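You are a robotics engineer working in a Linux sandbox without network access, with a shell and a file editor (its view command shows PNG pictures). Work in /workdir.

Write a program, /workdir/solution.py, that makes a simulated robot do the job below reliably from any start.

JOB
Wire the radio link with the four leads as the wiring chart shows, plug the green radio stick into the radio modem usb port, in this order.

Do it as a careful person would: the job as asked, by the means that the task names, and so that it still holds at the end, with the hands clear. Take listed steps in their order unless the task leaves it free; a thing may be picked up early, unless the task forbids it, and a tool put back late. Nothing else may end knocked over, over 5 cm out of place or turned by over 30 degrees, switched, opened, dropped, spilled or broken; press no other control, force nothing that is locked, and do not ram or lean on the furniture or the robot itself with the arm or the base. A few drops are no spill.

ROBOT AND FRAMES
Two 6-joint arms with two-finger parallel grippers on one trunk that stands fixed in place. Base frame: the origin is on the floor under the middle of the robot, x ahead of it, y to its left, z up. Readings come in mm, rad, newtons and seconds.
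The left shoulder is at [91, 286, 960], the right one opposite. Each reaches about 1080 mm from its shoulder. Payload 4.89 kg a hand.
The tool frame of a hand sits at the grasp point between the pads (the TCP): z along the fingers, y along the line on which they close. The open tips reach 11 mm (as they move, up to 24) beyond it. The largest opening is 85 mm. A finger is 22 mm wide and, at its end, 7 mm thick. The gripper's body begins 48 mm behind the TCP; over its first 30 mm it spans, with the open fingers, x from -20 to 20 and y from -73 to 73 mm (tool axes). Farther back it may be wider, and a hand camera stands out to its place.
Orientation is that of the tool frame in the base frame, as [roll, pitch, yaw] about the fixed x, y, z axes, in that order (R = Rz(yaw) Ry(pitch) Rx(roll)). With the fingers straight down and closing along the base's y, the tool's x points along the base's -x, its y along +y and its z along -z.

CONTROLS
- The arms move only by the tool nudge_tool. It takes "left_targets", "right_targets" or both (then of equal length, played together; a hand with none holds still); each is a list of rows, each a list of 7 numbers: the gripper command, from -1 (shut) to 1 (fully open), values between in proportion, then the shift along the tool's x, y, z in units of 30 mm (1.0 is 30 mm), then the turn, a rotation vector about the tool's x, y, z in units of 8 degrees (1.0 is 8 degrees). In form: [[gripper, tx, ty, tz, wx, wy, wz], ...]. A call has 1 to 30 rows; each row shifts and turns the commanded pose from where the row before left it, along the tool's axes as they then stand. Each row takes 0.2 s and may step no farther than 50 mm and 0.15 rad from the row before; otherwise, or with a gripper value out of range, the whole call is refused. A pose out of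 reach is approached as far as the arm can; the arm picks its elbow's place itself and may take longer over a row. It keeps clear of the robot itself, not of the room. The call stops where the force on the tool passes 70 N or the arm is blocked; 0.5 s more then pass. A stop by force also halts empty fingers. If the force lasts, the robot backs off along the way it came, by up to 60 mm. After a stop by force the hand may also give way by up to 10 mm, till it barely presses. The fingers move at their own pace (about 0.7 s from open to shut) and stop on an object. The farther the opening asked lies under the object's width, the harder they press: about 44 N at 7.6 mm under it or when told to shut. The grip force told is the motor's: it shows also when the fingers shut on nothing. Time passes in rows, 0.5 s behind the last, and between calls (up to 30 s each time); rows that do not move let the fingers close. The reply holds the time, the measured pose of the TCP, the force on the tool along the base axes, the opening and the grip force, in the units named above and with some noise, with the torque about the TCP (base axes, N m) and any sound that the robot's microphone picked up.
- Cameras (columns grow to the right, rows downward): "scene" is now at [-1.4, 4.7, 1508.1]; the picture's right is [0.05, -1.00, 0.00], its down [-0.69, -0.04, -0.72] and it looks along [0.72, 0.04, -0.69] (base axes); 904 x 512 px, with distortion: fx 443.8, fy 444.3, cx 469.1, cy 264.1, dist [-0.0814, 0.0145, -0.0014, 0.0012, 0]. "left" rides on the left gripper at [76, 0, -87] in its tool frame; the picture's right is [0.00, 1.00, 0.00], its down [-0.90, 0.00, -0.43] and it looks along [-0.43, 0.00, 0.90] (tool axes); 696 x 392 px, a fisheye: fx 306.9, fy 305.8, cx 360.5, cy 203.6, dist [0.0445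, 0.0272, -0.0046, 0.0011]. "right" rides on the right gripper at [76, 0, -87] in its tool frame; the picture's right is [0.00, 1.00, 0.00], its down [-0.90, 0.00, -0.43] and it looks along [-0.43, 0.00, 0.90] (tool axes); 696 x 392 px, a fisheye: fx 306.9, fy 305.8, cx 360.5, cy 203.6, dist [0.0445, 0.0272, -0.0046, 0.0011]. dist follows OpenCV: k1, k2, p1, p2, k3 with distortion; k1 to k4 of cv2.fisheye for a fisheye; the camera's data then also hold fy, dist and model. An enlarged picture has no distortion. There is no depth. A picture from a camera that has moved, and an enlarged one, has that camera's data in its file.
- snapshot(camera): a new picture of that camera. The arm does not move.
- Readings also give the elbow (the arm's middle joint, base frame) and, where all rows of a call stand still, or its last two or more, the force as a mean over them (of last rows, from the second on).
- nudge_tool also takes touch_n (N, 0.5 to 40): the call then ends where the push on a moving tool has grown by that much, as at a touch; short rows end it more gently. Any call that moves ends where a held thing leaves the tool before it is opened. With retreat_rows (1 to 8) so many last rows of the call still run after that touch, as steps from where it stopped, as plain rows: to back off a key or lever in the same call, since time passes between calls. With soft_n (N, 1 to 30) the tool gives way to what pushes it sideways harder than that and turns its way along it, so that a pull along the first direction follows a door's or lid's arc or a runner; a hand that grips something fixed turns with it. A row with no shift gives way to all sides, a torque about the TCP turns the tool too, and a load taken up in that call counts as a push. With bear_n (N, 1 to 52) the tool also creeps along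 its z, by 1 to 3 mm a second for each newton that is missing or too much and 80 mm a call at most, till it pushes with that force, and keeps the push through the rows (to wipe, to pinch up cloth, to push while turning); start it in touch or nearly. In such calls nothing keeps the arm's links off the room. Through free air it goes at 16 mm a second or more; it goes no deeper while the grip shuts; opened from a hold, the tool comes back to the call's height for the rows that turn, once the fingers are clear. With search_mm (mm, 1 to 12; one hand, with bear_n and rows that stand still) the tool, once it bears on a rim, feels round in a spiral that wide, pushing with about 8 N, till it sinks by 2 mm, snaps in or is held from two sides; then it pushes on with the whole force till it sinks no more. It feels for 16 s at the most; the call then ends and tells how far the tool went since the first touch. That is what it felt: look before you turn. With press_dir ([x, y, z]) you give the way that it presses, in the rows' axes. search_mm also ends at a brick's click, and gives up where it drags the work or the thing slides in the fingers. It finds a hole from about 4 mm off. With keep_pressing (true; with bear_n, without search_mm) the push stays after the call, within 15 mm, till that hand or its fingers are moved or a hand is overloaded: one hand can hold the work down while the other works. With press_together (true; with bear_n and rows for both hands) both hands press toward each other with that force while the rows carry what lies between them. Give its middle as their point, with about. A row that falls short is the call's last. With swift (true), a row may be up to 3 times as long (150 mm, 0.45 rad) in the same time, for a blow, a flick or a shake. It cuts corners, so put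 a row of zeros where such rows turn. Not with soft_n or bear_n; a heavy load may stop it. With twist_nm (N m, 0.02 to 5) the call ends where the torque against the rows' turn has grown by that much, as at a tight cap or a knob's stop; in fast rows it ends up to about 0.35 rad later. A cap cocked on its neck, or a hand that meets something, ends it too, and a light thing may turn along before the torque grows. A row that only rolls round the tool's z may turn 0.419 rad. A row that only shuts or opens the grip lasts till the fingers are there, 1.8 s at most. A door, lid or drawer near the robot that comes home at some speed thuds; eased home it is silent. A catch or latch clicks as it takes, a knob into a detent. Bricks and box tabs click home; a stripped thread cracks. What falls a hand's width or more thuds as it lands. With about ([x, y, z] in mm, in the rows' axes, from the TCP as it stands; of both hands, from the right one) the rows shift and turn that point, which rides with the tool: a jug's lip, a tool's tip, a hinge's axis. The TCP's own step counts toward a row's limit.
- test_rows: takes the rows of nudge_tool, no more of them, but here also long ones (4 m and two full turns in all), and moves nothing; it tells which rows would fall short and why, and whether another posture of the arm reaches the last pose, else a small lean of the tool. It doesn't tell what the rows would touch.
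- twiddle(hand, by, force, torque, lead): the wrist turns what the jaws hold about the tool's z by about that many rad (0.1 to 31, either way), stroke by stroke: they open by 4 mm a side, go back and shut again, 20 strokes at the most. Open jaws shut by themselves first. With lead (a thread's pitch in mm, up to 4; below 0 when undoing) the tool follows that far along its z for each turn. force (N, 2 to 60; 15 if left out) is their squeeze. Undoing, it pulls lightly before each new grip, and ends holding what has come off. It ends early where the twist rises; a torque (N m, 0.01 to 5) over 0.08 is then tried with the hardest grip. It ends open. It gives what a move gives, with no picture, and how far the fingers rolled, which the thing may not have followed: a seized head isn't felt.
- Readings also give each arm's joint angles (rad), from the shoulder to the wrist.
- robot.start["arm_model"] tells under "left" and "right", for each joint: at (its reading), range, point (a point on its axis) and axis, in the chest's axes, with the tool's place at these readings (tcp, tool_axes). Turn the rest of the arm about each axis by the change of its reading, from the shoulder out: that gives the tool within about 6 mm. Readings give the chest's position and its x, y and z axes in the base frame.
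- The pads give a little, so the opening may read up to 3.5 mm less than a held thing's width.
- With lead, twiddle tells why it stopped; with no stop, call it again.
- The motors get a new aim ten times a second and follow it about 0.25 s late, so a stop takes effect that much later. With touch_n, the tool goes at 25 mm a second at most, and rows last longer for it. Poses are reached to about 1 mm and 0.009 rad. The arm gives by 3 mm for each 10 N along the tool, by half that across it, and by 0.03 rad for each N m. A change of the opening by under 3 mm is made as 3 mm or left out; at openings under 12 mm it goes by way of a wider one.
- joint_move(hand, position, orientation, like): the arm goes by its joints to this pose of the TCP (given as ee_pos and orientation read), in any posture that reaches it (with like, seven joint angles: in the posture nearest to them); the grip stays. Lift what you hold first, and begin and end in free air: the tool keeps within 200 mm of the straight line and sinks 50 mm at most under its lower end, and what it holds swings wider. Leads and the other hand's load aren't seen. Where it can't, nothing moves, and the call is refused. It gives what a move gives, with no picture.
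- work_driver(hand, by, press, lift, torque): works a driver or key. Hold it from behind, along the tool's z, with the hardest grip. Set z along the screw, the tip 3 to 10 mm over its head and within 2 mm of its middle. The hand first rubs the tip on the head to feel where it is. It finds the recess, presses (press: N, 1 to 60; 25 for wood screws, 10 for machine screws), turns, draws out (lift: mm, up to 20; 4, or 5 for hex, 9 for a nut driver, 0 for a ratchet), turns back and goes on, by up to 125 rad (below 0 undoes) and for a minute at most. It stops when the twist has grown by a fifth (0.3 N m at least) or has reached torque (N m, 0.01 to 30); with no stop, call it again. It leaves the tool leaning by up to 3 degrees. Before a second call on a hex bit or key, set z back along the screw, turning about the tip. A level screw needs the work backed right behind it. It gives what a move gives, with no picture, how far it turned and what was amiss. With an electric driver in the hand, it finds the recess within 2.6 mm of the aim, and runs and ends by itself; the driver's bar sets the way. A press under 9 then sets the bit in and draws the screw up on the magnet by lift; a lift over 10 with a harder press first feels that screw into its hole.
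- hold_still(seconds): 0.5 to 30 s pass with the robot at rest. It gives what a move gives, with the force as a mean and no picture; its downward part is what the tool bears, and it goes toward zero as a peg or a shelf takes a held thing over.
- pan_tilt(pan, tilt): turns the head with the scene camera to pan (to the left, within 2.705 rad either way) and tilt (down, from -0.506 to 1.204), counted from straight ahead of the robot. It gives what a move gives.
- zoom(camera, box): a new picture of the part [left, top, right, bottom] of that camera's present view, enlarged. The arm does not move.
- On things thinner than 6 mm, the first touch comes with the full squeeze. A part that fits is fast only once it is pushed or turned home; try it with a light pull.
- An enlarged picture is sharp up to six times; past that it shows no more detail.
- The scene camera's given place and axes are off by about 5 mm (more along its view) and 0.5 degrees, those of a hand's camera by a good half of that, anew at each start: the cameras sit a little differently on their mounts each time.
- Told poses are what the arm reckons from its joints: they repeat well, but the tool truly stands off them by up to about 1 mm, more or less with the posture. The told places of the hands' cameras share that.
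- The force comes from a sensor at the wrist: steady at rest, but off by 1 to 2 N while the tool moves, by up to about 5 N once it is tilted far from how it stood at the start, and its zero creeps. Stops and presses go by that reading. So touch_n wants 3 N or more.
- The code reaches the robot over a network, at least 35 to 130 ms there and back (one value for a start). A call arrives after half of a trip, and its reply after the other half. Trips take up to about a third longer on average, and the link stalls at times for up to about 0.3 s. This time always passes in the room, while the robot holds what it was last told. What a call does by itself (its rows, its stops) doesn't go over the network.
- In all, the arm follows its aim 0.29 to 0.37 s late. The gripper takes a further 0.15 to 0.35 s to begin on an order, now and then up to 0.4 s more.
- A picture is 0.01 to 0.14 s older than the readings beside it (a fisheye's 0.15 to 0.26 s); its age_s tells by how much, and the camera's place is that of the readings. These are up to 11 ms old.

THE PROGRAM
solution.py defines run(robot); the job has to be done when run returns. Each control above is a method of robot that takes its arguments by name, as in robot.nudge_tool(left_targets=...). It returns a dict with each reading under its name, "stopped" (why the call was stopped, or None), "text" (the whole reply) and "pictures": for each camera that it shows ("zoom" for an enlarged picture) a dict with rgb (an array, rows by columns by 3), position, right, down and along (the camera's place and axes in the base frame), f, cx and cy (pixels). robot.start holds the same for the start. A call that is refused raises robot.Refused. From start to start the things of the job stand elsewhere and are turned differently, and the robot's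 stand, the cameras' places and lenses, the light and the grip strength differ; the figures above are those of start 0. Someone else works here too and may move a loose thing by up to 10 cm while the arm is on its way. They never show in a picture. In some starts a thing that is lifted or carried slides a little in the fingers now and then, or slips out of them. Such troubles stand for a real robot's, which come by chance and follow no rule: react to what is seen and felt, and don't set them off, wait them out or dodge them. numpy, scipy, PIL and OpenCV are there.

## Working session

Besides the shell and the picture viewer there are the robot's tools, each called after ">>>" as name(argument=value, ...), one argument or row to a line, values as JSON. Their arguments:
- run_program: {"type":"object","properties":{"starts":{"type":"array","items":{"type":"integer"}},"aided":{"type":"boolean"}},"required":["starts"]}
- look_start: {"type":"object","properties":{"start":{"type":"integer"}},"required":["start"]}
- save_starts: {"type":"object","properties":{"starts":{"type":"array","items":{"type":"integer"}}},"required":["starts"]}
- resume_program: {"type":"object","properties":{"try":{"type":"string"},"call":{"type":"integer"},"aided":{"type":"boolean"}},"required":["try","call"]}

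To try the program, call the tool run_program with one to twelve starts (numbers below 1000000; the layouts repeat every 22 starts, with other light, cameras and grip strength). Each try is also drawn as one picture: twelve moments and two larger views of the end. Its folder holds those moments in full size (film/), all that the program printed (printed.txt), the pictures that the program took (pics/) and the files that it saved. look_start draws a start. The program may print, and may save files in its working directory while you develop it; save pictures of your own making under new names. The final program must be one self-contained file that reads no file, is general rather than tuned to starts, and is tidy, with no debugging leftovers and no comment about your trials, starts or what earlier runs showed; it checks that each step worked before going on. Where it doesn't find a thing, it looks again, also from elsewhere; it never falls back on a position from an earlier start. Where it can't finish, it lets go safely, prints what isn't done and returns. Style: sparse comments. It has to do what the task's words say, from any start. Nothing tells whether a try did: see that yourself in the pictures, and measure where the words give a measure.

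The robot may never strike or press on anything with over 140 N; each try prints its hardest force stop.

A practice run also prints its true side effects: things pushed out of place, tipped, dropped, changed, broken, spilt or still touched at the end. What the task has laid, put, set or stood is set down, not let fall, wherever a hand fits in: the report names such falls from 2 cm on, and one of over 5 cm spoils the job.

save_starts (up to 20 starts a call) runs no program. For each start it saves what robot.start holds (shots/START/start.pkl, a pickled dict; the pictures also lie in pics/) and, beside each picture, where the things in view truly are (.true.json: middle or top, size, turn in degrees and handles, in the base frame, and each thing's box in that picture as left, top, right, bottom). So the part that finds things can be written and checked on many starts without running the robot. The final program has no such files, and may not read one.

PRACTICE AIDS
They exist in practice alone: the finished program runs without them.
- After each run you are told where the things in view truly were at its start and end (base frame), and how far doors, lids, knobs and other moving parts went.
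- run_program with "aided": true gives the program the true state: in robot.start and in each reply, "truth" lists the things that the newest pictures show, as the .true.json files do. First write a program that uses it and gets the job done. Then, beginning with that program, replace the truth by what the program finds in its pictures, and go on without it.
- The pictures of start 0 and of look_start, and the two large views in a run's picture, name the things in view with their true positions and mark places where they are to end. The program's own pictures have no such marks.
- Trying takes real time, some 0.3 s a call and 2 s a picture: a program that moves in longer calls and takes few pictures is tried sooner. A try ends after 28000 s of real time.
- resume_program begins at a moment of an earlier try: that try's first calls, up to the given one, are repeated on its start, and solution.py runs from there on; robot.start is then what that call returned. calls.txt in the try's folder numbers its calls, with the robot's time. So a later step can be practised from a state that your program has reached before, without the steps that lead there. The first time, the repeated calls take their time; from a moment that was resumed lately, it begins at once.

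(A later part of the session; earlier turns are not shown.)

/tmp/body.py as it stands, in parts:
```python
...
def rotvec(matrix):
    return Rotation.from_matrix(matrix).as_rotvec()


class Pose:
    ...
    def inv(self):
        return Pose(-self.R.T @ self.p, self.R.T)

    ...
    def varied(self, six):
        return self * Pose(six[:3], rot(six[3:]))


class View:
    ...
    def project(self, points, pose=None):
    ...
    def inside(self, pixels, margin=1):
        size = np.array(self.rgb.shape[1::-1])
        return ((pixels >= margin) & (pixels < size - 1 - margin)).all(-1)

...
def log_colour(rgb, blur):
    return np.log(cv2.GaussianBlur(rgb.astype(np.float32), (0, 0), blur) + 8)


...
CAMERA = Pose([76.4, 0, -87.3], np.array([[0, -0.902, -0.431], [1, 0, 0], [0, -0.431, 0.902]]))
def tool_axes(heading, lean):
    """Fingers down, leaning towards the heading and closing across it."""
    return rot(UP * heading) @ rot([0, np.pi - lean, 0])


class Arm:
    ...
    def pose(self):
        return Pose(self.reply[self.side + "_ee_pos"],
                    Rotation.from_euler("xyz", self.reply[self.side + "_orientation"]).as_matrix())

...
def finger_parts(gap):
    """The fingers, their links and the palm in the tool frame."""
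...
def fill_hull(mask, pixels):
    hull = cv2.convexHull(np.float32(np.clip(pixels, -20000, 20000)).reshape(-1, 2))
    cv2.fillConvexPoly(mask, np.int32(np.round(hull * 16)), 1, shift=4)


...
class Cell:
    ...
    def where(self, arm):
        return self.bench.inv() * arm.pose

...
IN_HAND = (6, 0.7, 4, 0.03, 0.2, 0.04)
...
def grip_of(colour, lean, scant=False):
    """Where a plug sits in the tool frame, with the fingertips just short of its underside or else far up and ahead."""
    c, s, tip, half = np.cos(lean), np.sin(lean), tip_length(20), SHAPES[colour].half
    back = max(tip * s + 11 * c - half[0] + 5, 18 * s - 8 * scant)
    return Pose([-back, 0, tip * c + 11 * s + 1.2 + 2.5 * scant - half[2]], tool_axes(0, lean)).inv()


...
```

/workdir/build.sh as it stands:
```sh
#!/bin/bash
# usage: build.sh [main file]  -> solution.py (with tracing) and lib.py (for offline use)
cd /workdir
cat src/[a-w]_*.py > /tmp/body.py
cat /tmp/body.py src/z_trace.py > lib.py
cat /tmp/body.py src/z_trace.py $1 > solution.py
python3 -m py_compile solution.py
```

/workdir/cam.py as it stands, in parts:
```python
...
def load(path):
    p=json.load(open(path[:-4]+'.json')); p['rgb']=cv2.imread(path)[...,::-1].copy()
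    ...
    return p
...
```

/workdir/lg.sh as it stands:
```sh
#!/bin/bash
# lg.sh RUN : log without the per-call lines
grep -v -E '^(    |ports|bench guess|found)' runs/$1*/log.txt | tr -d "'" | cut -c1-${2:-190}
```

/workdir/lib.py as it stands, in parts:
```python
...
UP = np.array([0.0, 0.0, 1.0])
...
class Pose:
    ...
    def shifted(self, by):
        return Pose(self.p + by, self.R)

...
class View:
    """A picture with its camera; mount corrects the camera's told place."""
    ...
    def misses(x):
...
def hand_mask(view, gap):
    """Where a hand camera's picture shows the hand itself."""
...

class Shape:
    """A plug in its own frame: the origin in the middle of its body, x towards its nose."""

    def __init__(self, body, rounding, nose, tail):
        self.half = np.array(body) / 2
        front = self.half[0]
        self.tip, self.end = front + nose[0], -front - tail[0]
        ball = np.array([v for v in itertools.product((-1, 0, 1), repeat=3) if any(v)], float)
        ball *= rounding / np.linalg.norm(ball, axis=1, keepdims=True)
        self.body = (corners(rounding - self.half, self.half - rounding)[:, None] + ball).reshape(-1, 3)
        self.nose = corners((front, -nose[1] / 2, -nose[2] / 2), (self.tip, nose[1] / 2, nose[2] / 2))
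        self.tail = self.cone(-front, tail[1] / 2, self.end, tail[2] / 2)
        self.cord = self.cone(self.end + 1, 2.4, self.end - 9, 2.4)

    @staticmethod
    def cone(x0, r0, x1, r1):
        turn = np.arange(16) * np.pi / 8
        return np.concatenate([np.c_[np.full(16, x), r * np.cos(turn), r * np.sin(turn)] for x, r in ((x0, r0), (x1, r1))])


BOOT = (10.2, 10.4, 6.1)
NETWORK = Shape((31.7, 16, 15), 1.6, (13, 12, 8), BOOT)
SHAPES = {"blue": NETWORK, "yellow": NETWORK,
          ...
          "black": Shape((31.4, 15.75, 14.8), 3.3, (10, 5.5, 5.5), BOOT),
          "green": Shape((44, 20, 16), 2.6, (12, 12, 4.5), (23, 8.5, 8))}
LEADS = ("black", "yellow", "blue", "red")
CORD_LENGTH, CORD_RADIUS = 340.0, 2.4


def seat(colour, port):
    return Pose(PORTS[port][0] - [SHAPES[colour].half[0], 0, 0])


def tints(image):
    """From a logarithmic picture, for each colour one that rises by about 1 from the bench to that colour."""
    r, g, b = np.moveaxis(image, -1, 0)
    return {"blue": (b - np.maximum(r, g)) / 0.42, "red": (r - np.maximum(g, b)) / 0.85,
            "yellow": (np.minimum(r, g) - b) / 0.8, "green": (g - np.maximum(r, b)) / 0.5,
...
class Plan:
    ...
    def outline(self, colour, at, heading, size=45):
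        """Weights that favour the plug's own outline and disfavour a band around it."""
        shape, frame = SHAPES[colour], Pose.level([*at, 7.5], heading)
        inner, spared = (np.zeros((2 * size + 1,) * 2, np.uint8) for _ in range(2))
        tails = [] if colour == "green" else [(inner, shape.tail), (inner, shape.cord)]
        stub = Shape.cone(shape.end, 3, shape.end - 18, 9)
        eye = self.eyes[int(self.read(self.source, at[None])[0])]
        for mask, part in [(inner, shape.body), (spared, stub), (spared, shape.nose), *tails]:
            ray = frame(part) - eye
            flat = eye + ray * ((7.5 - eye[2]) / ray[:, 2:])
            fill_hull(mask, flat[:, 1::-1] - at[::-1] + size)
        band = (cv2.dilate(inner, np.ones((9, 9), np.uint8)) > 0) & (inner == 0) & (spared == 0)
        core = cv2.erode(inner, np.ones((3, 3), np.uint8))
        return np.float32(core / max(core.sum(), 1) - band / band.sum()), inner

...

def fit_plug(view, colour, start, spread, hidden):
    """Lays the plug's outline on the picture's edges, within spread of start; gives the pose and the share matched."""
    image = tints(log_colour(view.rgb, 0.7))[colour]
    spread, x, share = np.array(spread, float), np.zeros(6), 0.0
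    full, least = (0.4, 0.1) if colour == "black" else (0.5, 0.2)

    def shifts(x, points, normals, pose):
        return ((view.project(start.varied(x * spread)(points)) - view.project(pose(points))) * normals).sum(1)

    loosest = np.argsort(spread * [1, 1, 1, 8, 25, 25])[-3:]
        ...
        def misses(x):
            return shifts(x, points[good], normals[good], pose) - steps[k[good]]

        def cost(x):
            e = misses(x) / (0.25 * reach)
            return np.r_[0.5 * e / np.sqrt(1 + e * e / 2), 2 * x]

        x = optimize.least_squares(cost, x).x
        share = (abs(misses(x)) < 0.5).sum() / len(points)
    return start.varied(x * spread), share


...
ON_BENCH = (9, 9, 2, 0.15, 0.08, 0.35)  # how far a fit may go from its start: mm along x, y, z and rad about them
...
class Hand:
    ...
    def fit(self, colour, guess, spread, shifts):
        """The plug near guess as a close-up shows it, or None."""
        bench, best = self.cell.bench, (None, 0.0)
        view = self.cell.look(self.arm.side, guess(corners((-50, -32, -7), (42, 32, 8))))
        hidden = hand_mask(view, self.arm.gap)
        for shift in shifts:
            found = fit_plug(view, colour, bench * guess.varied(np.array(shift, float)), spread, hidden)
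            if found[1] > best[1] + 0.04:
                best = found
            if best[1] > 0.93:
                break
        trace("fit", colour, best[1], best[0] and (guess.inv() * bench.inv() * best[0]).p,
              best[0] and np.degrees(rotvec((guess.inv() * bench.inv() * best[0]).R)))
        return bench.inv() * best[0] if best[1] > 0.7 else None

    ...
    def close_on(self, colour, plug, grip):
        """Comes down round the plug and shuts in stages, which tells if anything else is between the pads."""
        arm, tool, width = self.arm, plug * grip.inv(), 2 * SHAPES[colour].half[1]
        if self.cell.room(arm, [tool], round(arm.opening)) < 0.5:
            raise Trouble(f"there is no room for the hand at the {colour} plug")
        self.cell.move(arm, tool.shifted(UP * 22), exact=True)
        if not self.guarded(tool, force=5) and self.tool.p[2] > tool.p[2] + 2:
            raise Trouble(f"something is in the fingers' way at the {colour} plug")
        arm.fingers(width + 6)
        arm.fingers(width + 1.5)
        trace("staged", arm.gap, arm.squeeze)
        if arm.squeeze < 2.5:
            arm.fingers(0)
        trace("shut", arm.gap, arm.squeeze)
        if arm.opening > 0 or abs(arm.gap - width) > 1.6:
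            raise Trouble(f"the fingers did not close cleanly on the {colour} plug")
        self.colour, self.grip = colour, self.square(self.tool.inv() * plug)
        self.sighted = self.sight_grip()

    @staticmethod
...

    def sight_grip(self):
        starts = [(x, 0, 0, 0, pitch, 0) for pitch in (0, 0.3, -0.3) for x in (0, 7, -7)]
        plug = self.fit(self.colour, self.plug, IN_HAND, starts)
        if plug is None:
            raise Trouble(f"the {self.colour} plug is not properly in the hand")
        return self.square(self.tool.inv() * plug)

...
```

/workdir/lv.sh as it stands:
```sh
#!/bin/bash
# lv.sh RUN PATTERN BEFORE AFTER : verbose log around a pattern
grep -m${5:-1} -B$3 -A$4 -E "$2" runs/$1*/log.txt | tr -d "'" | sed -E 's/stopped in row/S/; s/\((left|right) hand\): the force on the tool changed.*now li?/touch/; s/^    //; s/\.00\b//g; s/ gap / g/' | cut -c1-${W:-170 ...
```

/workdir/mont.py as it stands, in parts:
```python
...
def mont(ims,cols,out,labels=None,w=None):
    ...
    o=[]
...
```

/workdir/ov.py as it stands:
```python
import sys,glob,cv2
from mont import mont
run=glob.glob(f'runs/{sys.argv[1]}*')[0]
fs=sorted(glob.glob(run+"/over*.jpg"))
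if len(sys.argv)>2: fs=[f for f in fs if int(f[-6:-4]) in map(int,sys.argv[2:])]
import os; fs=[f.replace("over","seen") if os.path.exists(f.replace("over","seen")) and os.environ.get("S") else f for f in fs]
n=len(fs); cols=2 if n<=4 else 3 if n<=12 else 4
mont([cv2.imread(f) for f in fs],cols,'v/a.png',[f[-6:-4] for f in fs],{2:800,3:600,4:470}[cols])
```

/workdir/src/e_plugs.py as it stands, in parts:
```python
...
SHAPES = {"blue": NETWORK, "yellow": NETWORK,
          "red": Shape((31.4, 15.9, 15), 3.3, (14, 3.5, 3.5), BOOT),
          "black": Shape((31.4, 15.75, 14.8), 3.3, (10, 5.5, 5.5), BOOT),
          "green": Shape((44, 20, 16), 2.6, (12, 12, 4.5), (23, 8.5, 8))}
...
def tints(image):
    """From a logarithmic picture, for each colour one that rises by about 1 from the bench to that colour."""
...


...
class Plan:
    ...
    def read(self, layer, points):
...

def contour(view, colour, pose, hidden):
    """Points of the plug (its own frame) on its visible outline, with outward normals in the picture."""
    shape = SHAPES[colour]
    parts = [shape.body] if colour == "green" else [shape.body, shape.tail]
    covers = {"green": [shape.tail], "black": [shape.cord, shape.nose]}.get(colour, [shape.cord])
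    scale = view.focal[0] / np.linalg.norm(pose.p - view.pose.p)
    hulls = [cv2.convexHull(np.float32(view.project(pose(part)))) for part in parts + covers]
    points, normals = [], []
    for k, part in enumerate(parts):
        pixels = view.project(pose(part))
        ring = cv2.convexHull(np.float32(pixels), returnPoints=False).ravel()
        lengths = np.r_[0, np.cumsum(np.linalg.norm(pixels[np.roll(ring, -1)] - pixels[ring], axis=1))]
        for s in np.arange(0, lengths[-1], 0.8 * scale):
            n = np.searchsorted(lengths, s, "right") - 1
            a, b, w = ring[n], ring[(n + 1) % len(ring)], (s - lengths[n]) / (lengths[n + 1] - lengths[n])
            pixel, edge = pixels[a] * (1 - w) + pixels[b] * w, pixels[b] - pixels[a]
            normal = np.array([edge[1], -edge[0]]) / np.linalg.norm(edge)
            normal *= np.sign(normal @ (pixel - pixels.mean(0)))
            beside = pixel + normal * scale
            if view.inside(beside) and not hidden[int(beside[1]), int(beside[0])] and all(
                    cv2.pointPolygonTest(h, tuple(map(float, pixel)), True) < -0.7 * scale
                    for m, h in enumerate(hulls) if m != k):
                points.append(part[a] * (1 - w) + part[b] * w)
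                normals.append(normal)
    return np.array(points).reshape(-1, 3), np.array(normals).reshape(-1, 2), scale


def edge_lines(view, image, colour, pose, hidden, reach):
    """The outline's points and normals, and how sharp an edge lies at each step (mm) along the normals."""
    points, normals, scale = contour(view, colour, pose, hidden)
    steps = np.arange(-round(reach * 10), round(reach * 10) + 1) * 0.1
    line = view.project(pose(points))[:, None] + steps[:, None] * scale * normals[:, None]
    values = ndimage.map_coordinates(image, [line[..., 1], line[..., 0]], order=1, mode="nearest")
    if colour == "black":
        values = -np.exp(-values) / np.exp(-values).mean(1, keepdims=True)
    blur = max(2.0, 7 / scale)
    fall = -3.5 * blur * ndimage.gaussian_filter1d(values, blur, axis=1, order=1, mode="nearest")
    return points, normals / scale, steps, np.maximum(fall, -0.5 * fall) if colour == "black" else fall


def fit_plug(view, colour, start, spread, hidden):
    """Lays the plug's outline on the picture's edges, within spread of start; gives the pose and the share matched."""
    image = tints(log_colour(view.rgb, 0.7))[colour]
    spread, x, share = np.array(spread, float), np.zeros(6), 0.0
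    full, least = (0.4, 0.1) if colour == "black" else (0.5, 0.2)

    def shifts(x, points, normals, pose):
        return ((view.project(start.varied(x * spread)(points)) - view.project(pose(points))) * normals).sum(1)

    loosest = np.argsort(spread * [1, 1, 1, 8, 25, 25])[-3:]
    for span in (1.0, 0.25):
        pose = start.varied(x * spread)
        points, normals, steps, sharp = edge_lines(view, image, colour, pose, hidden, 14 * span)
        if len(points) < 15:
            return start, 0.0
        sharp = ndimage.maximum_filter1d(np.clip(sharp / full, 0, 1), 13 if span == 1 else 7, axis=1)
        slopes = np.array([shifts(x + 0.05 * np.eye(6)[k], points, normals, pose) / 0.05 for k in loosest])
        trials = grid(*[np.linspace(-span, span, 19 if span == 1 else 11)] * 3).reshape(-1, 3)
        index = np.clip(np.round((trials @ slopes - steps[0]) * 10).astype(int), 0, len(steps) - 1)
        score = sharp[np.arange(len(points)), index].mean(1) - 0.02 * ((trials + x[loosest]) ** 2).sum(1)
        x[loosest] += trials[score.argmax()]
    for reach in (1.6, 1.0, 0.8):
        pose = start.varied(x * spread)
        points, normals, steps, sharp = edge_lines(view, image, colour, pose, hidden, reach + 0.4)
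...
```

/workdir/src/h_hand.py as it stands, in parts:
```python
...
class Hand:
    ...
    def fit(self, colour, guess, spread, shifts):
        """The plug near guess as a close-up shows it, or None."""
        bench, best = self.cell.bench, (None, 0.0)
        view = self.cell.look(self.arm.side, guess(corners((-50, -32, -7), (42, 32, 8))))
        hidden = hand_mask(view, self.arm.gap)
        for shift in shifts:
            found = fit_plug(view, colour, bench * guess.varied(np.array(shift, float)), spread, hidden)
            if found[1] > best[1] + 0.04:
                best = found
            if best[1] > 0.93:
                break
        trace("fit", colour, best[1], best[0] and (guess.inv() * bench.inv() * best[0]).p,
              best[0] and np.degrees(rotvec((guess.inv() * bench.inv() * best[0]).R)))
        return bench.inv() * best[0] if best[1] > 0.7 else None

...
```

```bash
cd /workdir; df -h . | tail -1; python3 - <<'E'
import re
p='src/e_plugs.py'; s=open(p).read()
a=s.index('def contour('); b=s.index('def fit_plug(')
s=s[:a]+'''def contour(view, colour, pose, hidden):
    """Points of the plug (its own frame) on its visible outline, their normals in the picture, and which are black."""
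    shape = SHAPES[colour]
    parts = [shape.body, shape.tail]
    covers = {"green": [], "black": [shape.cord, shape.nose]}.get(colour, [shape.cord])
    scale = view.focal[0] / np.linalg.norm(pose.p - view.pose.p)
    hulls = [cv2.convexHull(np.float32(view.project(pose(part)))) for part in parts + covers]
    found = [np.zeros((0, 6))]
    for k, part in enumerate(parts):
        pixels = view.project(pose(part))
        ring = cv2.convexHull(np.float32(pixels), returnPoints=False).ravel()
        lengths = np.r_[0, np.cumsum(np.linalg.norm(pixels[np.roll(ring, -1)] - pixels[ring], axis=1))]
        for s in np.arange(0, lengths[-1], 0.8 * scale):
            n = np.searchsorted(lengths, s, "right") - 1
            a, b, w = ring[n], ring[(n + 1) % len(ring)], (s - lengths[n]) / (lengths[n + 1] - lengths[n])
            pixel, edge = pixels[a] * (1 - w) + pixels[b] * w, pixels[b] - pixels[a]
            normal = np.array([edge[1], -edge[0]]) / np.linalg.norm(edge)
            normal *= np.sign(normal @ (pixel - pixels.mean(0)))
            beside = pixel + normal * scale
            if view.inside(beside) and not hidden[int(beside[1]), int(beside[0])] and all(
                    cv2.pointPolygonTest(h, tuple(map(float, pixel)), True) < -0.7 * scale
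                    for m, h in enumerate(hulls) if m != k):
                found.append(np.r_[part[a] * (1 - w) + part[b] * w, normal, colour == "black" or colour == "green" and k])
    found = np.vstack(found)
    return found[:, :3], found[:, 3:5], found[:, 5:] > 0, scale


def edge_lines(view, images, colour, pose, hidden, reach):
    """The outline's points and normals, and how sharp an edge lies at each step (mm) along the normals."""
    points, normals, black, scale = contour(view, colour, pose, hidden)
    steps = np.arange(-round(reach * 10), round(reach * 10) + 1) * 0.1
    line = view.project(pose(points))[:, None] + steps[:, None] * scale * normals[:, None]
    tint, shade = (ndimage.map_coordinates(images[name], [line[..., 1], line[..., 0]], order=1, mode="nearest")
                   for name in (colour, "black"))
    values = np.where(black, -np.exp(-shade) / np.exp(-shade).mean(1, keepdims=True), tint)
    blur = max(2.0, 7 / scale)
    fall = -3.5 * blur * ndimage.gaussian_filter1d(values, blur, axis=1, order=1, mode="nearest")
    return points, normals / scale, steps, np.where(black, np.maximum(fall, -0.5 * fall) / 0.3, fall / 0.5)


'''+s[b:]
s=s.replace('''    image = tints(log_colour(view.rgb, 0.7))[colour]
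    spread, x, share = np.array(spread, float), np.zeros(6), 0.0
    full, least = (0.4, 0.1) if colour == "black" else (0.5, 0.2)
''','''    images = tints(log_colour(view.rgb, 0.7))
    spread, x, share = np.array(spread, float), np.zeros(6), 0.0
''').replace('edge_lines(view, image, colour','edge_lines(view, images, colour').replace('np.clip(sharp / full, 0, 1)','np.clip(sharp, 0, 1)').replace('> least','> 0.35')
open(p,'w').write(s)
E
./build.sh; cat >> t_inhand.py <<'E'
        if n==83:
            tool=Pose([994.0,363.2,768.6],tool_axes(np.radians(-79.7),np.radians(28)))
            print((tool*CAMERA).p)
            g=tool*grip_of('green',np.radians(28))
            v.told=Pose(v.told.p,v.told.R)
            hid=np.zeros(v.rgb.shape[:2],np.uint8)
            for part in finger_parts(20.2): fill_hull(hid,v.project(tool(part.reshape(-1,3))))
            for st in [(x, 0, 0, 0, pitch, 0) for pitch in (0, 0.3, -0.3) for x in (0, 7, -7)]:
                p,sh=fit_plug(v,'green',g.varied(np.array(st,float)),IN_HAND,hid)
                d=g.inv()*p; print(st,round(sh,2),d.p.round(1),np.degrees(rotvec(d.R)).round(1))
E
python3 t_inhand.py
```

```text
/dev/vda        252G  2.7G   79G   4% /
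83 [975.8 468.8 809.6]
[974.61031883 469.89452379 809.81369746]
(0, 0, 0, 0, 0, 0) 0.27 [0.8 0.1 0.7] [-0.1  0.4  0.3]
(7, 0, 0, 0, 0, 0) 0.54 [ 7.   0.8 -3. ] [-0.2 -3.6 -1. ]
(-7, 0, 0, 0, 0, 0) 0.25 [-4.8  0.2  2.7] [ 0.  -0.5 -0.3]
(0, 0, 0, 0, 0.3, 0) 0.27 [-0.4  0.1  2. ] [0.1 3.3 0.1]
(7, 0, 0, 0, 0.3, 0) 0.76 [9.9 0.1 3.2] [ 0.1 19.6  0.1]
(-7, 0, 0, 0, 0.3, 0) 0.68 [-4.1  0.6  3.4] [-0.2  2.8 -2. ]
(0, 0, 0, 0, -0.3, 0) 0.29 [-2.   0.5 -1.8] [ -0.1 -12.2  -1.7]
(7, 0, 0, 0, -0.3, 0) 0.53 [ 7.8  0.7 -3.7] [ 0.1 -5.  -1. ]
(-7, 0, 0, 0, -0.3, 0) 0.2 [-7.7  0.2 -0.5] [ -0.  -16.4  -0.5]
86 [676.8 352.8 853.9]
88 [708.6 320.1 880.5]
```

```bash
cd /workdir; cat > t_inhand.py <<'E'
import os,sys,json,pickle,glob; os.environ['OFFLINE']='0'
from lib import *
from mont import mont
def zoomview(run,n,mount):
    f=glob.glob(f'runs/{run}/pics/{n:03d}_*.png')[0]; d=json.load(open(f[:-4]+'.json')); d['rgb']=cv2.imread(f)[...,::-1].copy()
    return View(d,mount)
def overlay(v,colour,pose,hid):
    im=v.rgb[...,::-1].copy(); im[hid>0]=im[hid>0]//2+[60,0,60]
    pts,nr,bl,sc=contour(v,colour,pose,hid)
    for u in v.project(pose(pts)): cv2.circle(im,(int(u[0]),int(u[1])),1,(0,255,255),-1)
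    return im
if __name__=='__main__':
    run='019_start20'
    bp,bh,mounts,_=pickle.load(open(f'runs/{run}/over02.pkl','rb'))
    v=zoomview(run,83,mounts['left'])
    tool=Pose([994.0,363.2,768.6],tool_axes(np.radians(-80.2),np.radians(27.7)))
    print((tool*CAMERA).p,mounts['left'])
    g=tool*grip_of('green',np.radians(28))
    hid=np.zeros(v.rgb.shape[:2],np.uint8)
    for part in finger_parts(20.2): fill_hull(hid,v.project(tool(part.reshape(-1,3))))
    ims=[overlay(v,'green',g,hid)]
    for st in [(0,0,0,0,0,0),(7,0,0,0,.3,0)]:
        p,sh=fit_plug(v,'green',g.varied(np.array(st,float)),IN_HAND,hid)
        d=g.inv()*p; print(st,round(sh,2),d.p.round(1),np.degrees(rotvec(d.R)).round(1)); ims.append(overlay(v,'green',p,hid))
    mont([i[120:620,200:530] for i in ims],3,'v/a.png',None,440)
E
python3 t_inhand.py
```

```text
[975.57911379 469.84555657 810.38093123] [ 1.57908225e+00  2.82515040e+00  1.68084023e+00  3.83096539e-04
 -2.56537849e-03 -5.43447584e-04]
(0, 0, 0, 0, 0, 0) 0.74 [-1.8  0.8  1.6] [ 0.  -0.3 -1.4]
(7, 0, 0, 0, 0.3, 0) 0.75 [9.3 0.1 3.7] [-0.  19.6  0.1]
```

View /workdir/v/a.png

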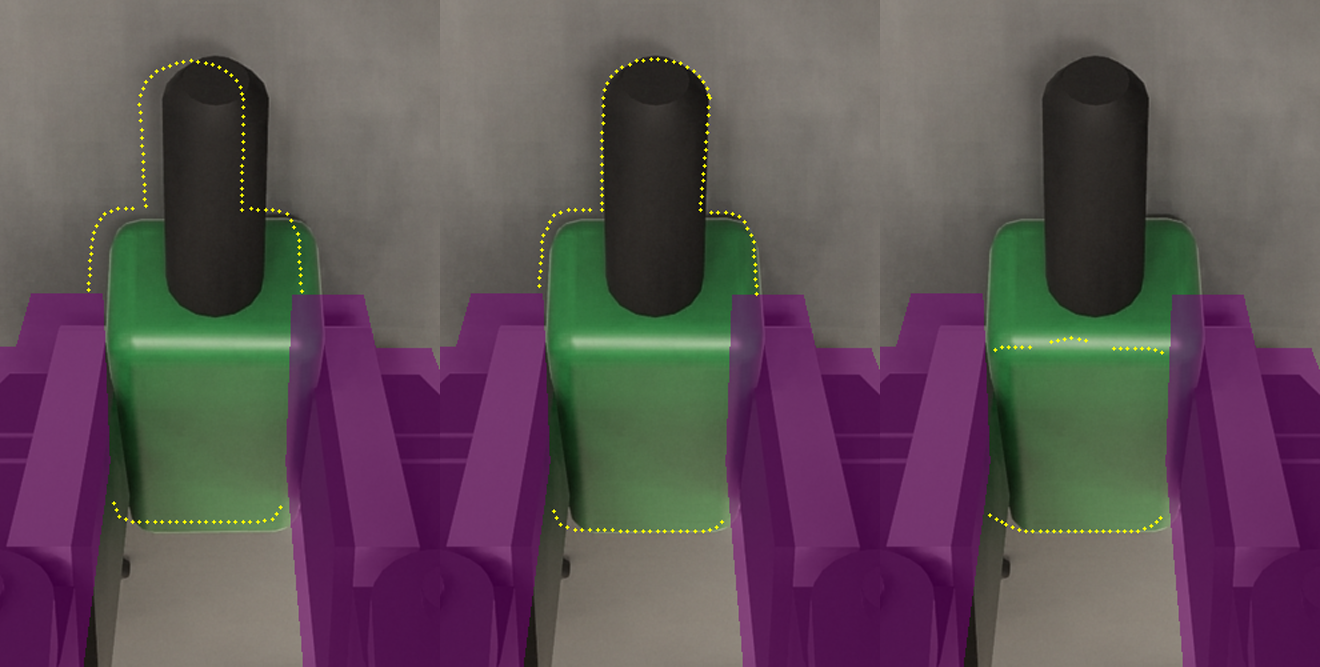

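```bash
cd /workdir; python3 - <<'E'
p='src/e_plugs.py'; s=open(p).read()
s=s.replace("self.tip, self.end = front + nose[0], -front - tail[0]","self.tip, self.end = front + nose[0], -front - tail[-1][0]")
s=s.replace('''        self.tail = self.cone(-front, tail[1] / 2, self.end, tail[2] / 2)
        self.cord = self.cone(self.end + 1, 2.4, self.end - 9, 2.4)

    @staticmethod
    def cone(x0, r0, x1, r1):
        turn = np.arange(16) * np.pi / 8
        return np.concatenate([np.c_[np.full(16, x), r * np.cos(turn), r * np.sin(turn)] for x, r in ((x0, r0), (x1, r1))])


BOOT = (10.2, 10.4, 6.1)
''','''        self.tail = rings(*[(-front - x, radius) for x, radius in tail])
        self.cord = rings((self.end + 1, CORD_RADIUS), (self.end - 9, CORD_RADIUS))


BOOT, ANTENNA = ((0, 5.2), (10.2, 3.05)), ((0, 4.25), (20, 4), (23, 2.5))
''')
s=s.replace("(12, 12, 4.5), (23, 8.5, 8))}","(12, 12, 4.5), ANTENNA)}")
s=s.replace('CORD_LENGTH, CORD_RADIUS = 340.0, 2.4\n','')
s=s.replace('''
class Shape:''','''
CORD_LENGTH, CORD_RADIUS = 340.0, 2.4


def rings(*stations):
    """Points on a round thing along x, given as pairs (x, radius)."""
    turn = np.arange(16) * np.pi / 8
    return np.concatenate([np.c_[np.full(16, x), r * np.cos(turn), r * np.sin(turn)] for x, r in stations])


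class Shape:''',1)
s=s.replace("stub = Shape.cone(shape.end, 3, shape.end - 18, 9)","stub = rings((shape.end, 3), (shape.end - 18, 9))")
s=s.replace('''def fit_plug(view, colour, start, spread, hidden):
    """Lays the plug's outline on the picture's edges, within spread of start; gives the pose and the share matched."""''','''def fit_plug(view, colour, start, spread, hidden, least):
    """Lays the plug's outline on the picture's edges, within spread of start.

    Gives the pose and the share of the outline that matches, counting it as at least so many points long.
    """''')
s=s.replace("share = (abs(misses(x)) < 0.5).sum() / len(points)","share = (abs(misses(x)) < 0.5).sum() / max(len(points), least)")
open(p,'w').write(s)
p='src/h_hand.py'; s=open(p).read()
s=s.replace('''        hidden = hand_mask(view, self.arm.gap)
        for shift in shifts:
            found = fit_plug(view, colour, bench * guess.varied(np.array(shift, float)), spread, hidden)
''','''        hidden = hand_mask(view, self.arm.gap)
        least = 0.8 * len(contour(view, colour, bench * guess, hidden)[0])
        stash("fit", view, colour, bench * guess, spread, shifts, self.arm.gap)
        for shift in shifts:
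            found = fit_plug(view, colour, bench * guess.varied(np.array(shift, float)), spread, hidden, least)
''')
s=s.replace('''        self.sighted = self.sight_grip()
''','''        self.sighted = self.sight_grip(self.grip)
''').replace('''    def sight_grip(self):
''','''    def sight_grip(self, expected):
''').replace("plug = self.fit(self.colour, self.plug, IN_HAND, starts)","plug = self.fit(self.colour, self.tool * expected, IN_HAND, starts)").replace("sighted = self.sight_grip()\n","sighted = self.sight_grip(self.sighted)\n")
open(p,'w').write(s)
p='src/z_trace.py'; s=open(p).read()
s+='''def stash(kind, view, *rest):
    if _os.environ.get("OFFLINE"): return
    import pickle
    plain = lambda a: ("Pose", a.p, a.R) if isinstance(a, Pose) else a
    with open("stash.pkl", "ab") as f:
        pickle.dump((kind, {k: plain(v) for k, v in vars(view).items() if k != "rgb"}, [plain(a) for a in rest]), f)
'''
open(p,'w').write(s)
E
./build.sh; cat > stash.py <<'E'
import os,sys,json,pickle,glob; os.environ.setdefault('OFFLINE','0')
from lib import *
from mont import mont
def un(a): return Pose(a[1],a[2]) if isinstance(a,tuple) and len(a)==3 and isinstance(a[0],str) and a[0]=='Pose' else a
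def stashed(run,kind):
    run=glob.glob(f'runs/{run}*')[0]; js=[(f,json.load(open(f))) for f in sorted(glob.glob(run+'/pics/*.json')) if 'true' not in f]
    out=[]; f=open(run+'/stash.pkl','rb'); k=0
    while True:
        try: kd,vd,rest=pickle.load(f)
        except EOFError: break
        v=View.__new__(View); v.__dict__.update({a:un(b) for a,b in vd.items()})
        while not (np.allclose(js[k][1]['position'],v.told.p,atol=0.06) and abs(js[k][1]['f']-v.focal[0])<0.1 and abs(js[k][1]['cx']-v.centre[0])<0.1): k+=1
        if kd==kind:
            v.file=js[k][0][:-4]+'png'; v.rgb=cv2.imread(v.file)[...,::-1].copy(); out.append((v,*map(un,rest)))
    return out
def overlay(v,colour,pose,hid):
    im=v.rgb[...,::-1].copy(); im[hid>0]=im[hid>0]//2+[60,0,60]
    pts,nr,bl,sc=contour(v,colour,pose,hid)
    for u in v.project(pose(pts)): cv2.circle(im,(int(u[0]),int(u[1])),1,(0,255,255),-1)
    return im
if __name__=='__main__':
    fits=stashed(sys.argv[1],'fit'); ims=[]; labs=[]
    for i in map(int,sys.argv[2:]):
        v,colour,guess,spread,shifts,gap=fits[i]; hid=hand_mask(v,gap); least=0.8*len(contour(v,colour,guess,hid)[0])
        res=[fit_plug(v,colour,guess.varied(np.array(s,float)),spread,hid,least) for s in shifts]
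        p,sh=max(res,key=lambda r:r[1]); d=guess.inv()*p
        print(i,v.file[-12:],colour,[round(r[1],2) for r in res],d.p.round(1),np.degrees(rotvec(d.R)).round(1))
        ims.append(overlay(v,colour,p,hid)); labs.append(f'{i} {sh:.2f}')
    mont(ims,min(len(ims),3),'v/a.png',labs,500)
E
cat > t_inhand.py <<'E'
from stash import *
def zoomview(run,n,mount):
    f=glob.glob(f'runs/{run}/pics/{n:03d}_*.png')[0]; d=json.load(open(f[:-4]+'.json')); d['rgb']=cv2.imread(f)[...,::-1].copy()
    return View(d,mount)
run='019_start20'
bp,bh,mounts,_=pickle.load(open(f'runs/{run}/over02.pkl','rb'))
for n in (83,86,88):
    v=zoomview(run,n,mounts['left']); g=v.told*CAMERA.inv()*grip_of('green',np.radians(28)); hid=hand_mask(v,20.2); least=.8*len(contour(v,'green',g,hid)[0])
    for st in [(0,0,0,0,0,0),(7,0,0,0,.3,0),(-7,0,0,0,0,0),(0,0,0,0,-.3,0)]:
        p,sh=fit_plug(v,'green',g.varied(np.array(st,float)),IN_HAND,hid,least)
        d=g.inv()*p; print(n,st,round(sh,2),d.p.round(1),np.degrees(rotvec(d.R)).round(1))
E
python3 t_inhand.py
```

```text
83 (0, 0, 0, 0, 0, 0) 0.81 [-0.2  0.6  0.6] [-0.3  0.2 -0.3]
83 (7, 0, 0, 0, 0.3, 0) 0.5 [8.7 0.2 3.4] [ 0.  19.6  0.1]
83 (-7, 0, 0, 0, 0, 0) 0.82 [-2.4  0.4  1.9] [-0.3  1.6 -0.8]
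83 (0, 0, 0, 0, -0.3, 0) 0.69 [ 0.2  0.6 -0.7] [-0.3 -3.8 -0. ]
86 (0, 0, 0, 0, 0, 0) 0.83 [-0.9  0.5  1. ] [-0.3  0.7 -0.8]
86 (7, 0, 0, 0, 0.3, 0) 0.48 [8.5 0.2 3.3] [-0.2 19.5  0.2]
86 (-7, 0, 0, 0, 0, 0) 0.82 [-2.2  0.4  1.7] [-0.2  1.5 -0.8]
86 (0, 0, 0, 0, -0.3, 0) 0.68 [-0.3  0.7 -0.5] [-0.2 -3.5  0. ]
88 (0, 0, 0, 0, 0, 0) 0.8 [-1.1  0.6  1. ] [-0.3  0.8 -0.7]
88 (7, 0, 0, 0, 0.3, 0) 0.37 [8.4 0.1 2.5] [-0.  17.4  0.4]
88 (-7, 0, 0, 0, 0, 0) 0.69 [-4.6  0.2  2. ] [-0.2 -0.8 -1.2]
88 (0, 0, 0, 0, -0.3, 0) 0.36 [-2.8  0.3 -1.4] [ -0.3 -10.   -0.3]
```

```bash
cd /workdir; cat > t_ant.py <<'E'
from stash import *
import lib
def zoomview(run,n,mount):
    f=glob.glob(f'runs/{run}/pics/{n:03d}_*.png')[0]; d=json.load(open(f[:-4]+'.json')); d['rgb']=cv2.imread(f)[...,::-1].copy()
    return View(d,mount)
run='019_start20'
bp,bh,mounts,_=pickle.load(open(f'runs/{run}/over02.pkl','rb'))
cases=[]
for n,lean,up,gap,sp in ((83,28,0,20.2,IN_HAND),(86,28,0,20.2,IN_HAND),(76,28,45,32,ON_BENCH),(104,16,45,32,ON_BENCH),(113,16,0,20.2,IN_HAND)):
    v=zoomview(run,n,mounts['left']); g=(v.told*CAMERA.inv()*grip_of('green',np.radians(lean))).shifted(-UP*up); cases.append((v,g,hand_mask(v,gap),sp))
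for r0,r1,L,ch,r2 in [(4.25,4,23,3,2.5),(4,4,23,2,2.5),(4,4,24,2,2.5),(4,4,22,2,2.5),(4.25,4,24,2,2.5),(4.25,4,25,2,2.5),(4.25,4,24,3,2.5),(4.25,4.25,24,2,2.5),(4.5,4,24,2,2.5),(4.5,4,24,2,2.2),(4.25,3.8,24,2,2.3)]:
    SHAPES['green']=Shape((44,20,16),2.6,(12,12,4.5),((0,r0),(L-ch,r1),(L,r2)))
    res=[fit_plug(v,'green',g,sp,h,10) for v,g,h,sp in cases]
    print((r0,r1,L,ch,r2),[round(r[1],2) for r in res],[(c[1].inv()*r[0]).p.round(1).tolist() for c,r in zip(cases,res)][::2])
SHAPES['green']=Shape((44,20,16),2.6,(12,12,4.5),((0,4.25),(22,4),(24,2.5)))
ims=[]
for v,g,h,sp in cases[1:4]:
    p=fit_plug(v,'green',g,sp,h,10)[0]; c=v.project(p.p).astype(int); ims.append(overlay(v,'green',p,h)[max(c[1]-300,0):c[1]+160,c[0]-150:c[0]+150])
mont(ims,3,'v/a.png',None,450)
E
python3 t_ant.py
```

```text
(4.25, 4, 23, 3, 2.5) [np.float64(0.81), np.float64(0.83), np.float64(0.91), np.float64(0.91), np.float64(0.86)] [[-0.2, 0.6, 0.6], [-1.5, 0.1, -0.1], [-1.5, 0.7, 0.7]]
(4, 4, 23, 2, 2.5) [np.float64(0.78), np.float64(0.84), np.float64(0.91), np.float64(0.92), np.float64(0.87)] [[-0.3, 0.5, 0.7], [-1.4, 0.1, -0.2], [-1.5, 0.7, 0.7]]
(4, 4, 24, 2, 2.5) [np.float64(0.79), np.float64(0.75), np.float64(0.95), np.float64(0.93), np.float64(0.91)] [[-0.4, 0.4, -0.0], [-1.4, 0.1, -0.2], [-1.6, 0.7, 0.8]]
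(4, 4, 22, 2, 2.5) [np.float64(0.81), np.float64(0.86), np.float64(0.91), np.float64(0.93), np.float64(0.84)] [[-0.5, 0.6, 0.9], [-1.4, 0.1, -0.2], [-1.3, 0.6, 0.5]]
(4.25, 4, 24, 2, 2.5) [np.float64(0.75), np.float64(0.79), np.float64(0.95), np.float64(0.93), np.float64(0.91)] [[-2.6, 0.2, 1.2], [-0.9, 0.1, -0.7], [-1.6, 0.7, 0.8]]
(4.25, 4, 25, 2, 2.5) [np.float64(0.88), np.float64(0.84), np.float64(0.93), np.float64(0.95), np.float64(0.85)] [[-0.8, 0.4, 0.5], [-2.9, 0.0, 0.5], [-2.9, 0.3, 1.2]]
(4.25, 4, 24, 3, 2.5) [np.float64(0.7), np.float64(0.77), np.float64(0.93), np.float64(0.92), np.float64(0.88)] [[-0.0, 0.6, -0.3], [-1.5, 0.1, -0.1], [-1.5, 0.7, 0.7]]
(4.25, 4.25, 24, 2, 2.5) [np.float64(0.88), np.float64(0.88), np.float64(0.95), np.float64(0.93), np.float64(0.9)] [[-0.1, 0.5, -0.2], [-1.0, 0.1, -0.6], [-0.8, 0.7, 0.0]]
(4.5, 4, 24, 2, 2.5) [np.float64(0.83), np.float64(0.83), np.float64(0.94), np.float64(0.93), np.float64(0.91)] [[-1.7, 0.3, 0.7], [-1.3, 0.1, -0.2], [-1.2, 0.7, 0.4]]
(4.5, 4, 24, 2, 2.2) [np.float64(0.86), np.float64(0.84), np.float64(0.94), np.float64(0.93), np.float64(0.91)] [[-0.6, 0.4, -0.0], [-1.3, 0.1, -0.2], [-1.1, 0.7, 0.3]]
(4.25, 3.8, 24, 2, 2.3) [np.float64(0.7), np.float64(0.72), np.float64(0.91), np.float64(0.9), np.float64(0.78)] [[-0.1, 0.6, 0.6], [-1.1, 0.0, -0.5], [-1.1, 0.6, 0.3]]
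```

View /workdir/v/a.png

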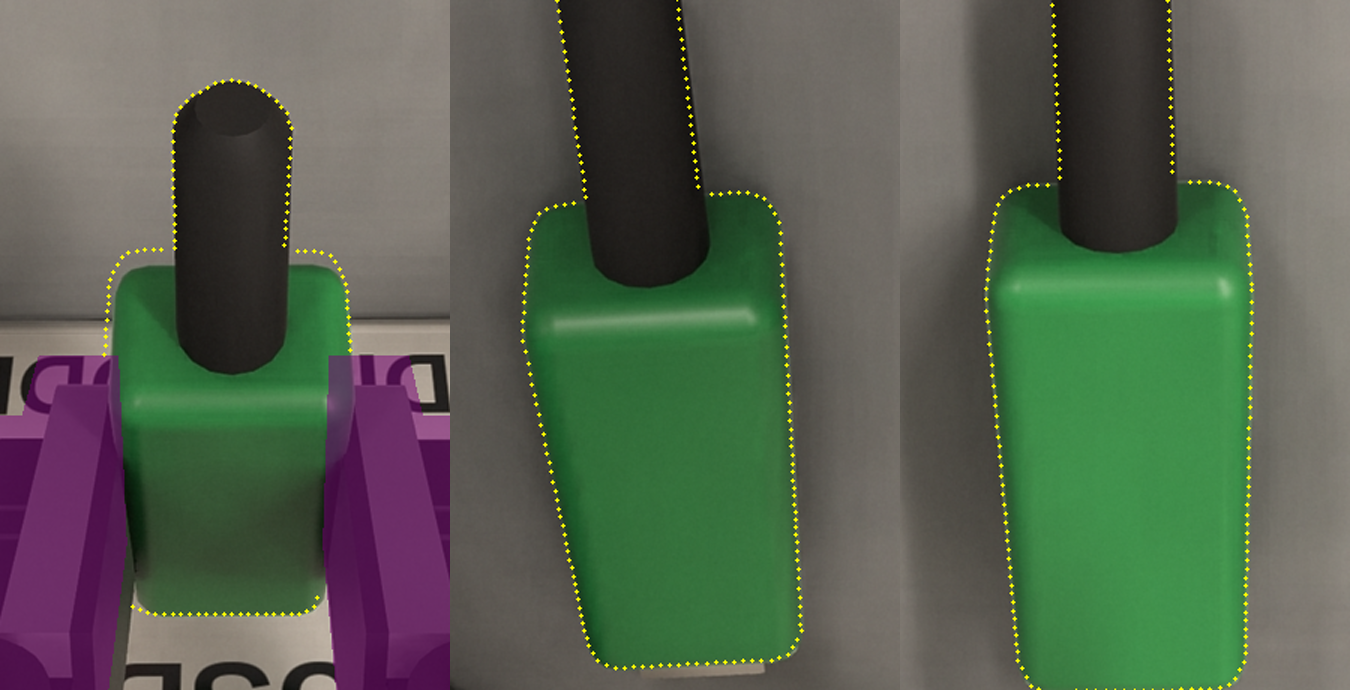

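```bash
cd /workdir; sed -i 's/^for r0,r1,L,ch,r2 in .*/for r0,r1,L,ch,r2 in [(4.5,4.5,L,ch,r2) for L in (23.5,24,24.5) for ch,r2 in ((2,2.5),(2,3),(3,2.5),(1.5,3))]+[(4.4,4.4,24,2,2.5)]:/; s/\[round(r\[1\],2) for r in res\]/[round(float(r[1]),2) for r in res]/; /^SHAPES/,$d' t_ant.py; python3 t_ant.py
```

```text
(4.5, 4.5, 23.5, 2, 2.5) [0.86, 0.85, 0.94, 0.94, 0.91] [[1.2, 0.5, -0.2], [-0.3, 0.0, -1.3], [0.2, 0.6, -1.1]]
(4.5, 4.5, 23.5, 2, 3) [0.85, 0.81, 0.95, 0.93, 0.91] [[1.2, 0.5, -0.3], [-0.5, 0.0, -1.2], [0.1, 0.6, -0.9]]
(4.5, 4.5, 23.5, 3, 2.5) [0.83, 0.84, 0.94, 0.93, 0.89] [[1.1, 0.5, -0.2], [-0.4, 0.0, -1.3], [0.1, 0.6, -1.0]]
(4.5, 4.5, 23.5, 1.5, 3) [0.89, 0.9, 0.95, 0.94, 0.92] [[1.2, 0.5, -0.9], [-0.4, 0.0, -1.2], [0.2, 0.6, -1.0]]
(4.5, 4.5, 24, 2, 2.5) [0.89, 0.91, 0.95, 0.95, 0.91] [[1.2, 0.5, -0.9], [-0.5, 0.0, -1.1], [0.2, 0.6, -0.9]]
(4.5, 4.5, 24, 2, 3) [0.91, 0.91, 0.94, 0.96, 0.9] [[1.3, 0.5, -0.8], [-0.5, 0.0, -1.1], [0.2, 0.6, -1.0]]
(4.5, 4.5, 24, 3, 2.5) [0.83, 0.84, 0.94, 0.93, 0.9] [[0.9, 0.5, -0.1], [-0.5, 0.0, -1.1], [0.0, 0.7, -0.8]]
(4.5, 4.5, 24, 1.5, 3) [0.91, 0.9, 0.95, 0.95, 0.9] [[1.4, 0.5, -0.8], [-0.5, 0.0, -1.0], [0.3, 0.6, -1.0]]
(4.5, 4.5, 24.5, 2, 2.5) [0.91, 0.9, 0.93, 0.96, 0.89] [[1.4, 0.5, -0.8], [-0.5, 0.0, -1.1], [0.3, 0.6, -1.1]]
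(4.5, 4.5, 24.5, 2, 3) [0.91, 0.93, 0.92, 0.95, 0.91] [[1.4, 0.5, -0.8], [-0.4, 0.0, -1.3], [-0.0, 0.7, -1.6]]
(4.5, 4.5, 24.5, 3, 2.5) [0.87, 0.9, 0.93, 0.95, 0.88] [[1.1, 0.5, -0.3], [-0.5, 0.0, -1.1], [0.2, 0.6, -1.0]]
(4.5, 4.5, 24.5, 1.5, 3) [0.97, 0.96, 0.93, 0.96, 0.91] [[1.5, 0.5, -0.7], [-0.4, 0.0, -1.2], [-0.0, 0.7, -1.6]]
(4.4, 4.4, 24, 2, 2.5) [0.89, 0.9, 0.95, 0.93, 0.89] [[0.6, 0.5, -0.5], [-0.6, 0.0, -1.0], [-0.9, 0.7, -1.3]]
```

```bash
cd /workdir; sed -i 's/((0, 4.25), (20, 4), (23, 2.5))/((0, 4.5), (22.6, 4.5), (24, 3))/' src/e_plugs.py; sed -i 's/if best\[1\] > 0.93:/if best[1] > 0.9:/' src/h_hand.py; ./lv.sh 019_start16 "did not get" 10 6 2; ./lg.sh 014_start4 170 | grep -n -E "transfer|cord|pinched|tips|TROUBLE|moves" | head -50
```

```text
slide 0.35 [0.2 0.0 0.3] [0.0 0.6 0.0]
left 1 t 225.90 [858.4 227.4 802.5] F [0.2 0.0 0.4] g20.10 
left 1 t 226.90 [857.9 228.6 801.5] F [0.0 0.0 -0.7] g20.10 
left 3 t 238 [874.5 227.1 803.6] F [-5.3 2.3 2.3] g20.10 S 3 (left hand): it sank and bears again, or is held from two sides; the commanded pose is now th
pushed False [-0.4 -0.9 3.7] the left tool went since the first touch: [9.1, -0.5, 2.7]
left 5 t 239.80 [878.0 226.8 801.3] F [-34.7 3.4 6.0] g20.10  heard: snap
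pushed again True [2.5 -1.2 1.5]
left 1 t 242 [877.9 226.8 801.2] F [0.6 -0.4 -0.2] g30.80 
left 4 t 243.60 [884.6 227.1 843.2] F [-9.7 -0.9 -7.7] g30.40 
left 1 t 244.60 [882.3 226.4 854.5] F [0.1 -0.6 -0.1] g30.80 
TROUBLE the left hand did not get where it was sent
left 17 t 248.80 [447.3 488.2 1130.2] F [0.9 -0.4 -0.5] g30.80 
overview 3
left 15 t 256.20 [884.1 470.9 914.6] F [-0.1 -0.4 0.5] g85.20 
overview 4
left 5 t 260 [925.1 441.1 892.5] F [0.4 -0.1 0.1] g85.20 
overview 5
6:moves [(yellow, 460), (blue, -190), (black, 310), (blue, 0), (red, -160), (yellow, 150)] {black: 4, yellow: 4, blue: 4, red: 4}
7:transfer yellow 460 left [-346.0 -65.9 2.4] 170.00
8:cord yellow 0.93 -1.00 -0.00
9:tips -4.23
10:pinched 3.10 31.70
14:moves [(blue, -190), (black, 310), (blue, 0), (red, -160), (yellow, 150)] {black: 4, yellow: 2, blue: 4, red: 4}
15:transfer blue -190 right [-264.4 213.5 2.4] 215.00
16:cord blue 0.96 -3.50 -0.00
17:tips 2.97
18:TROUBLE something is in the fingers way at the blue cord
22:moves [(blue, -190), (black, 310), (blue, 0), (red, -160), (yellow, 150)] {black: 4, yellow: 2, blue: 4, red: 4}
23:transfer blue -190 right [-265.9 203.0 2.4] 205.00
24:cord blue 0.95 -3.00 -0.10
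25:tips 3.47
26:TROUBLE something is in the fingers way at the blue cord
30:moves [(blue, -190), (black, 310), (blue, 0), (red, -160), (yellow, 150)] {black: 4, yellow: 2, blue: 4, red: 4}
31:transfer blue -190 right [-265.9 202.9 2.4] 205.00
32:cord blue 0.96 -3.00 -0.10
33:tips 3.27
34:TROUBLE something is in the fingers way at the blue cord
38:moves [(blue, -190), (black, 310), (blue, 0), (red, -160), (yellow, 150)] {black: 4, yellow: 2, blue: 4, red: 4}
39:transfer blue -190 right [-265.9 202.9 2.4] 205.00
40:cord blue 0.96 -2.50 -0.10
41:tips 3.07
42:TROUBLE something is in the fingers way at the blue cord
46:moves [(blue, -190), (black, 310), (blue, 0), (red, -160), (yellow, 150)] {black: 4, yellow: 2, blue: 4, red: 4}
47:transfer blue -190 right [-266.0 192.8 2.4] 195.00
48:cord blue 0.94 -1.00 -0.10
49:tips 3.67
50:TROUBLE something is in the fingers way at the blue cord
```

```bash
cd /workdir; ./lg.sh 019_start16 170 | tail -42; S=1 python3 ov.py 014_start4 2 3
```

```text
taking green USB -6.16 left [8.0 -9.2] True 32
shoving [-1.0 446.5] 177.63 10.82 [0.0 0.0 0.0 5.0 0.0]
fit green 0.97 [-1.4 0.9 -0.9] [1.5 1.0 0.4]
taking green USB 6.58 left [8.0 -4.6] False 32
fit green 0.95 [-19.7 -3.7 -0.8] [-1.0 0.2 -0.0]
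taking green USB 1.44 left [8.0 -9.2] True 32
shoving [-10.3 446.5] 177.99 10.77 [0.0 0.0 0.0 5.5 0.0]
fit green 0.97 [-1.5 1.0 -1.3] [2.0 1.3 0.6]
taking green USB 7.32 left [12.0 -4.6] False 32
fit green 0.98 [-19.4 -3.1 -1.3] [0.3 -0.8 0.4]
taking green USB 4.86 left [8.0 -4.6] True 32
fit green 0.97 [0.5 0.1 -0.9] [0.7 -0.6 0.0]
staged 21.90 0.00
shut 20.10 44.70
fit green 0.95 [1.3 0.5 -1.5] [-0.4 -0.8 -0.0]
fit green 0.95 [-2.2 0.5 -0.7] [-0.3 0.9 -0.4]
slide 2.30 [-3.6 0.0 0.9] [0.0 1.7 0.0]
TROUBLE the green plug was caught or lost on its way
overview 2
taking green USB 10.21 left [8.0 9.2] False 32
fit green 1.00 [3.9 1.7 -1.2] [2.6 1.7 0.8]
staged 21.60 0.00
shut 20.10 44.70
fit green 0.99 [0.6 0.0 -1.4] [0.4 -0.2 0.5]
fit green 1.00 [-2.5 0.7 -0.9] [0.2 0.2 -0.1]
slide 2.08 [-3.1 0.0 0.5] [0.0 0.4 0.0]
fit green 1.00 [0.9 0.4 -1.1] [0.3 0.4 0.1]
slide 0.35 [0.2 0.0 0.3] [0.0 0.6 0.0]
pushed False [-0.4 -0.9 3.7] the left tool went since the first touch: [9.1, -0.5, 2.7]
pushed again True [2.5 -1.2 1.5]
TROUBLE the left hand did not get where it was sent
overview 3
overview 4
overview 5
overview 6
overview 7
overview 8
overview 9
overview 10
overview 11
TROUBLE a green plug is nowhere to be seen
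overview 12
```

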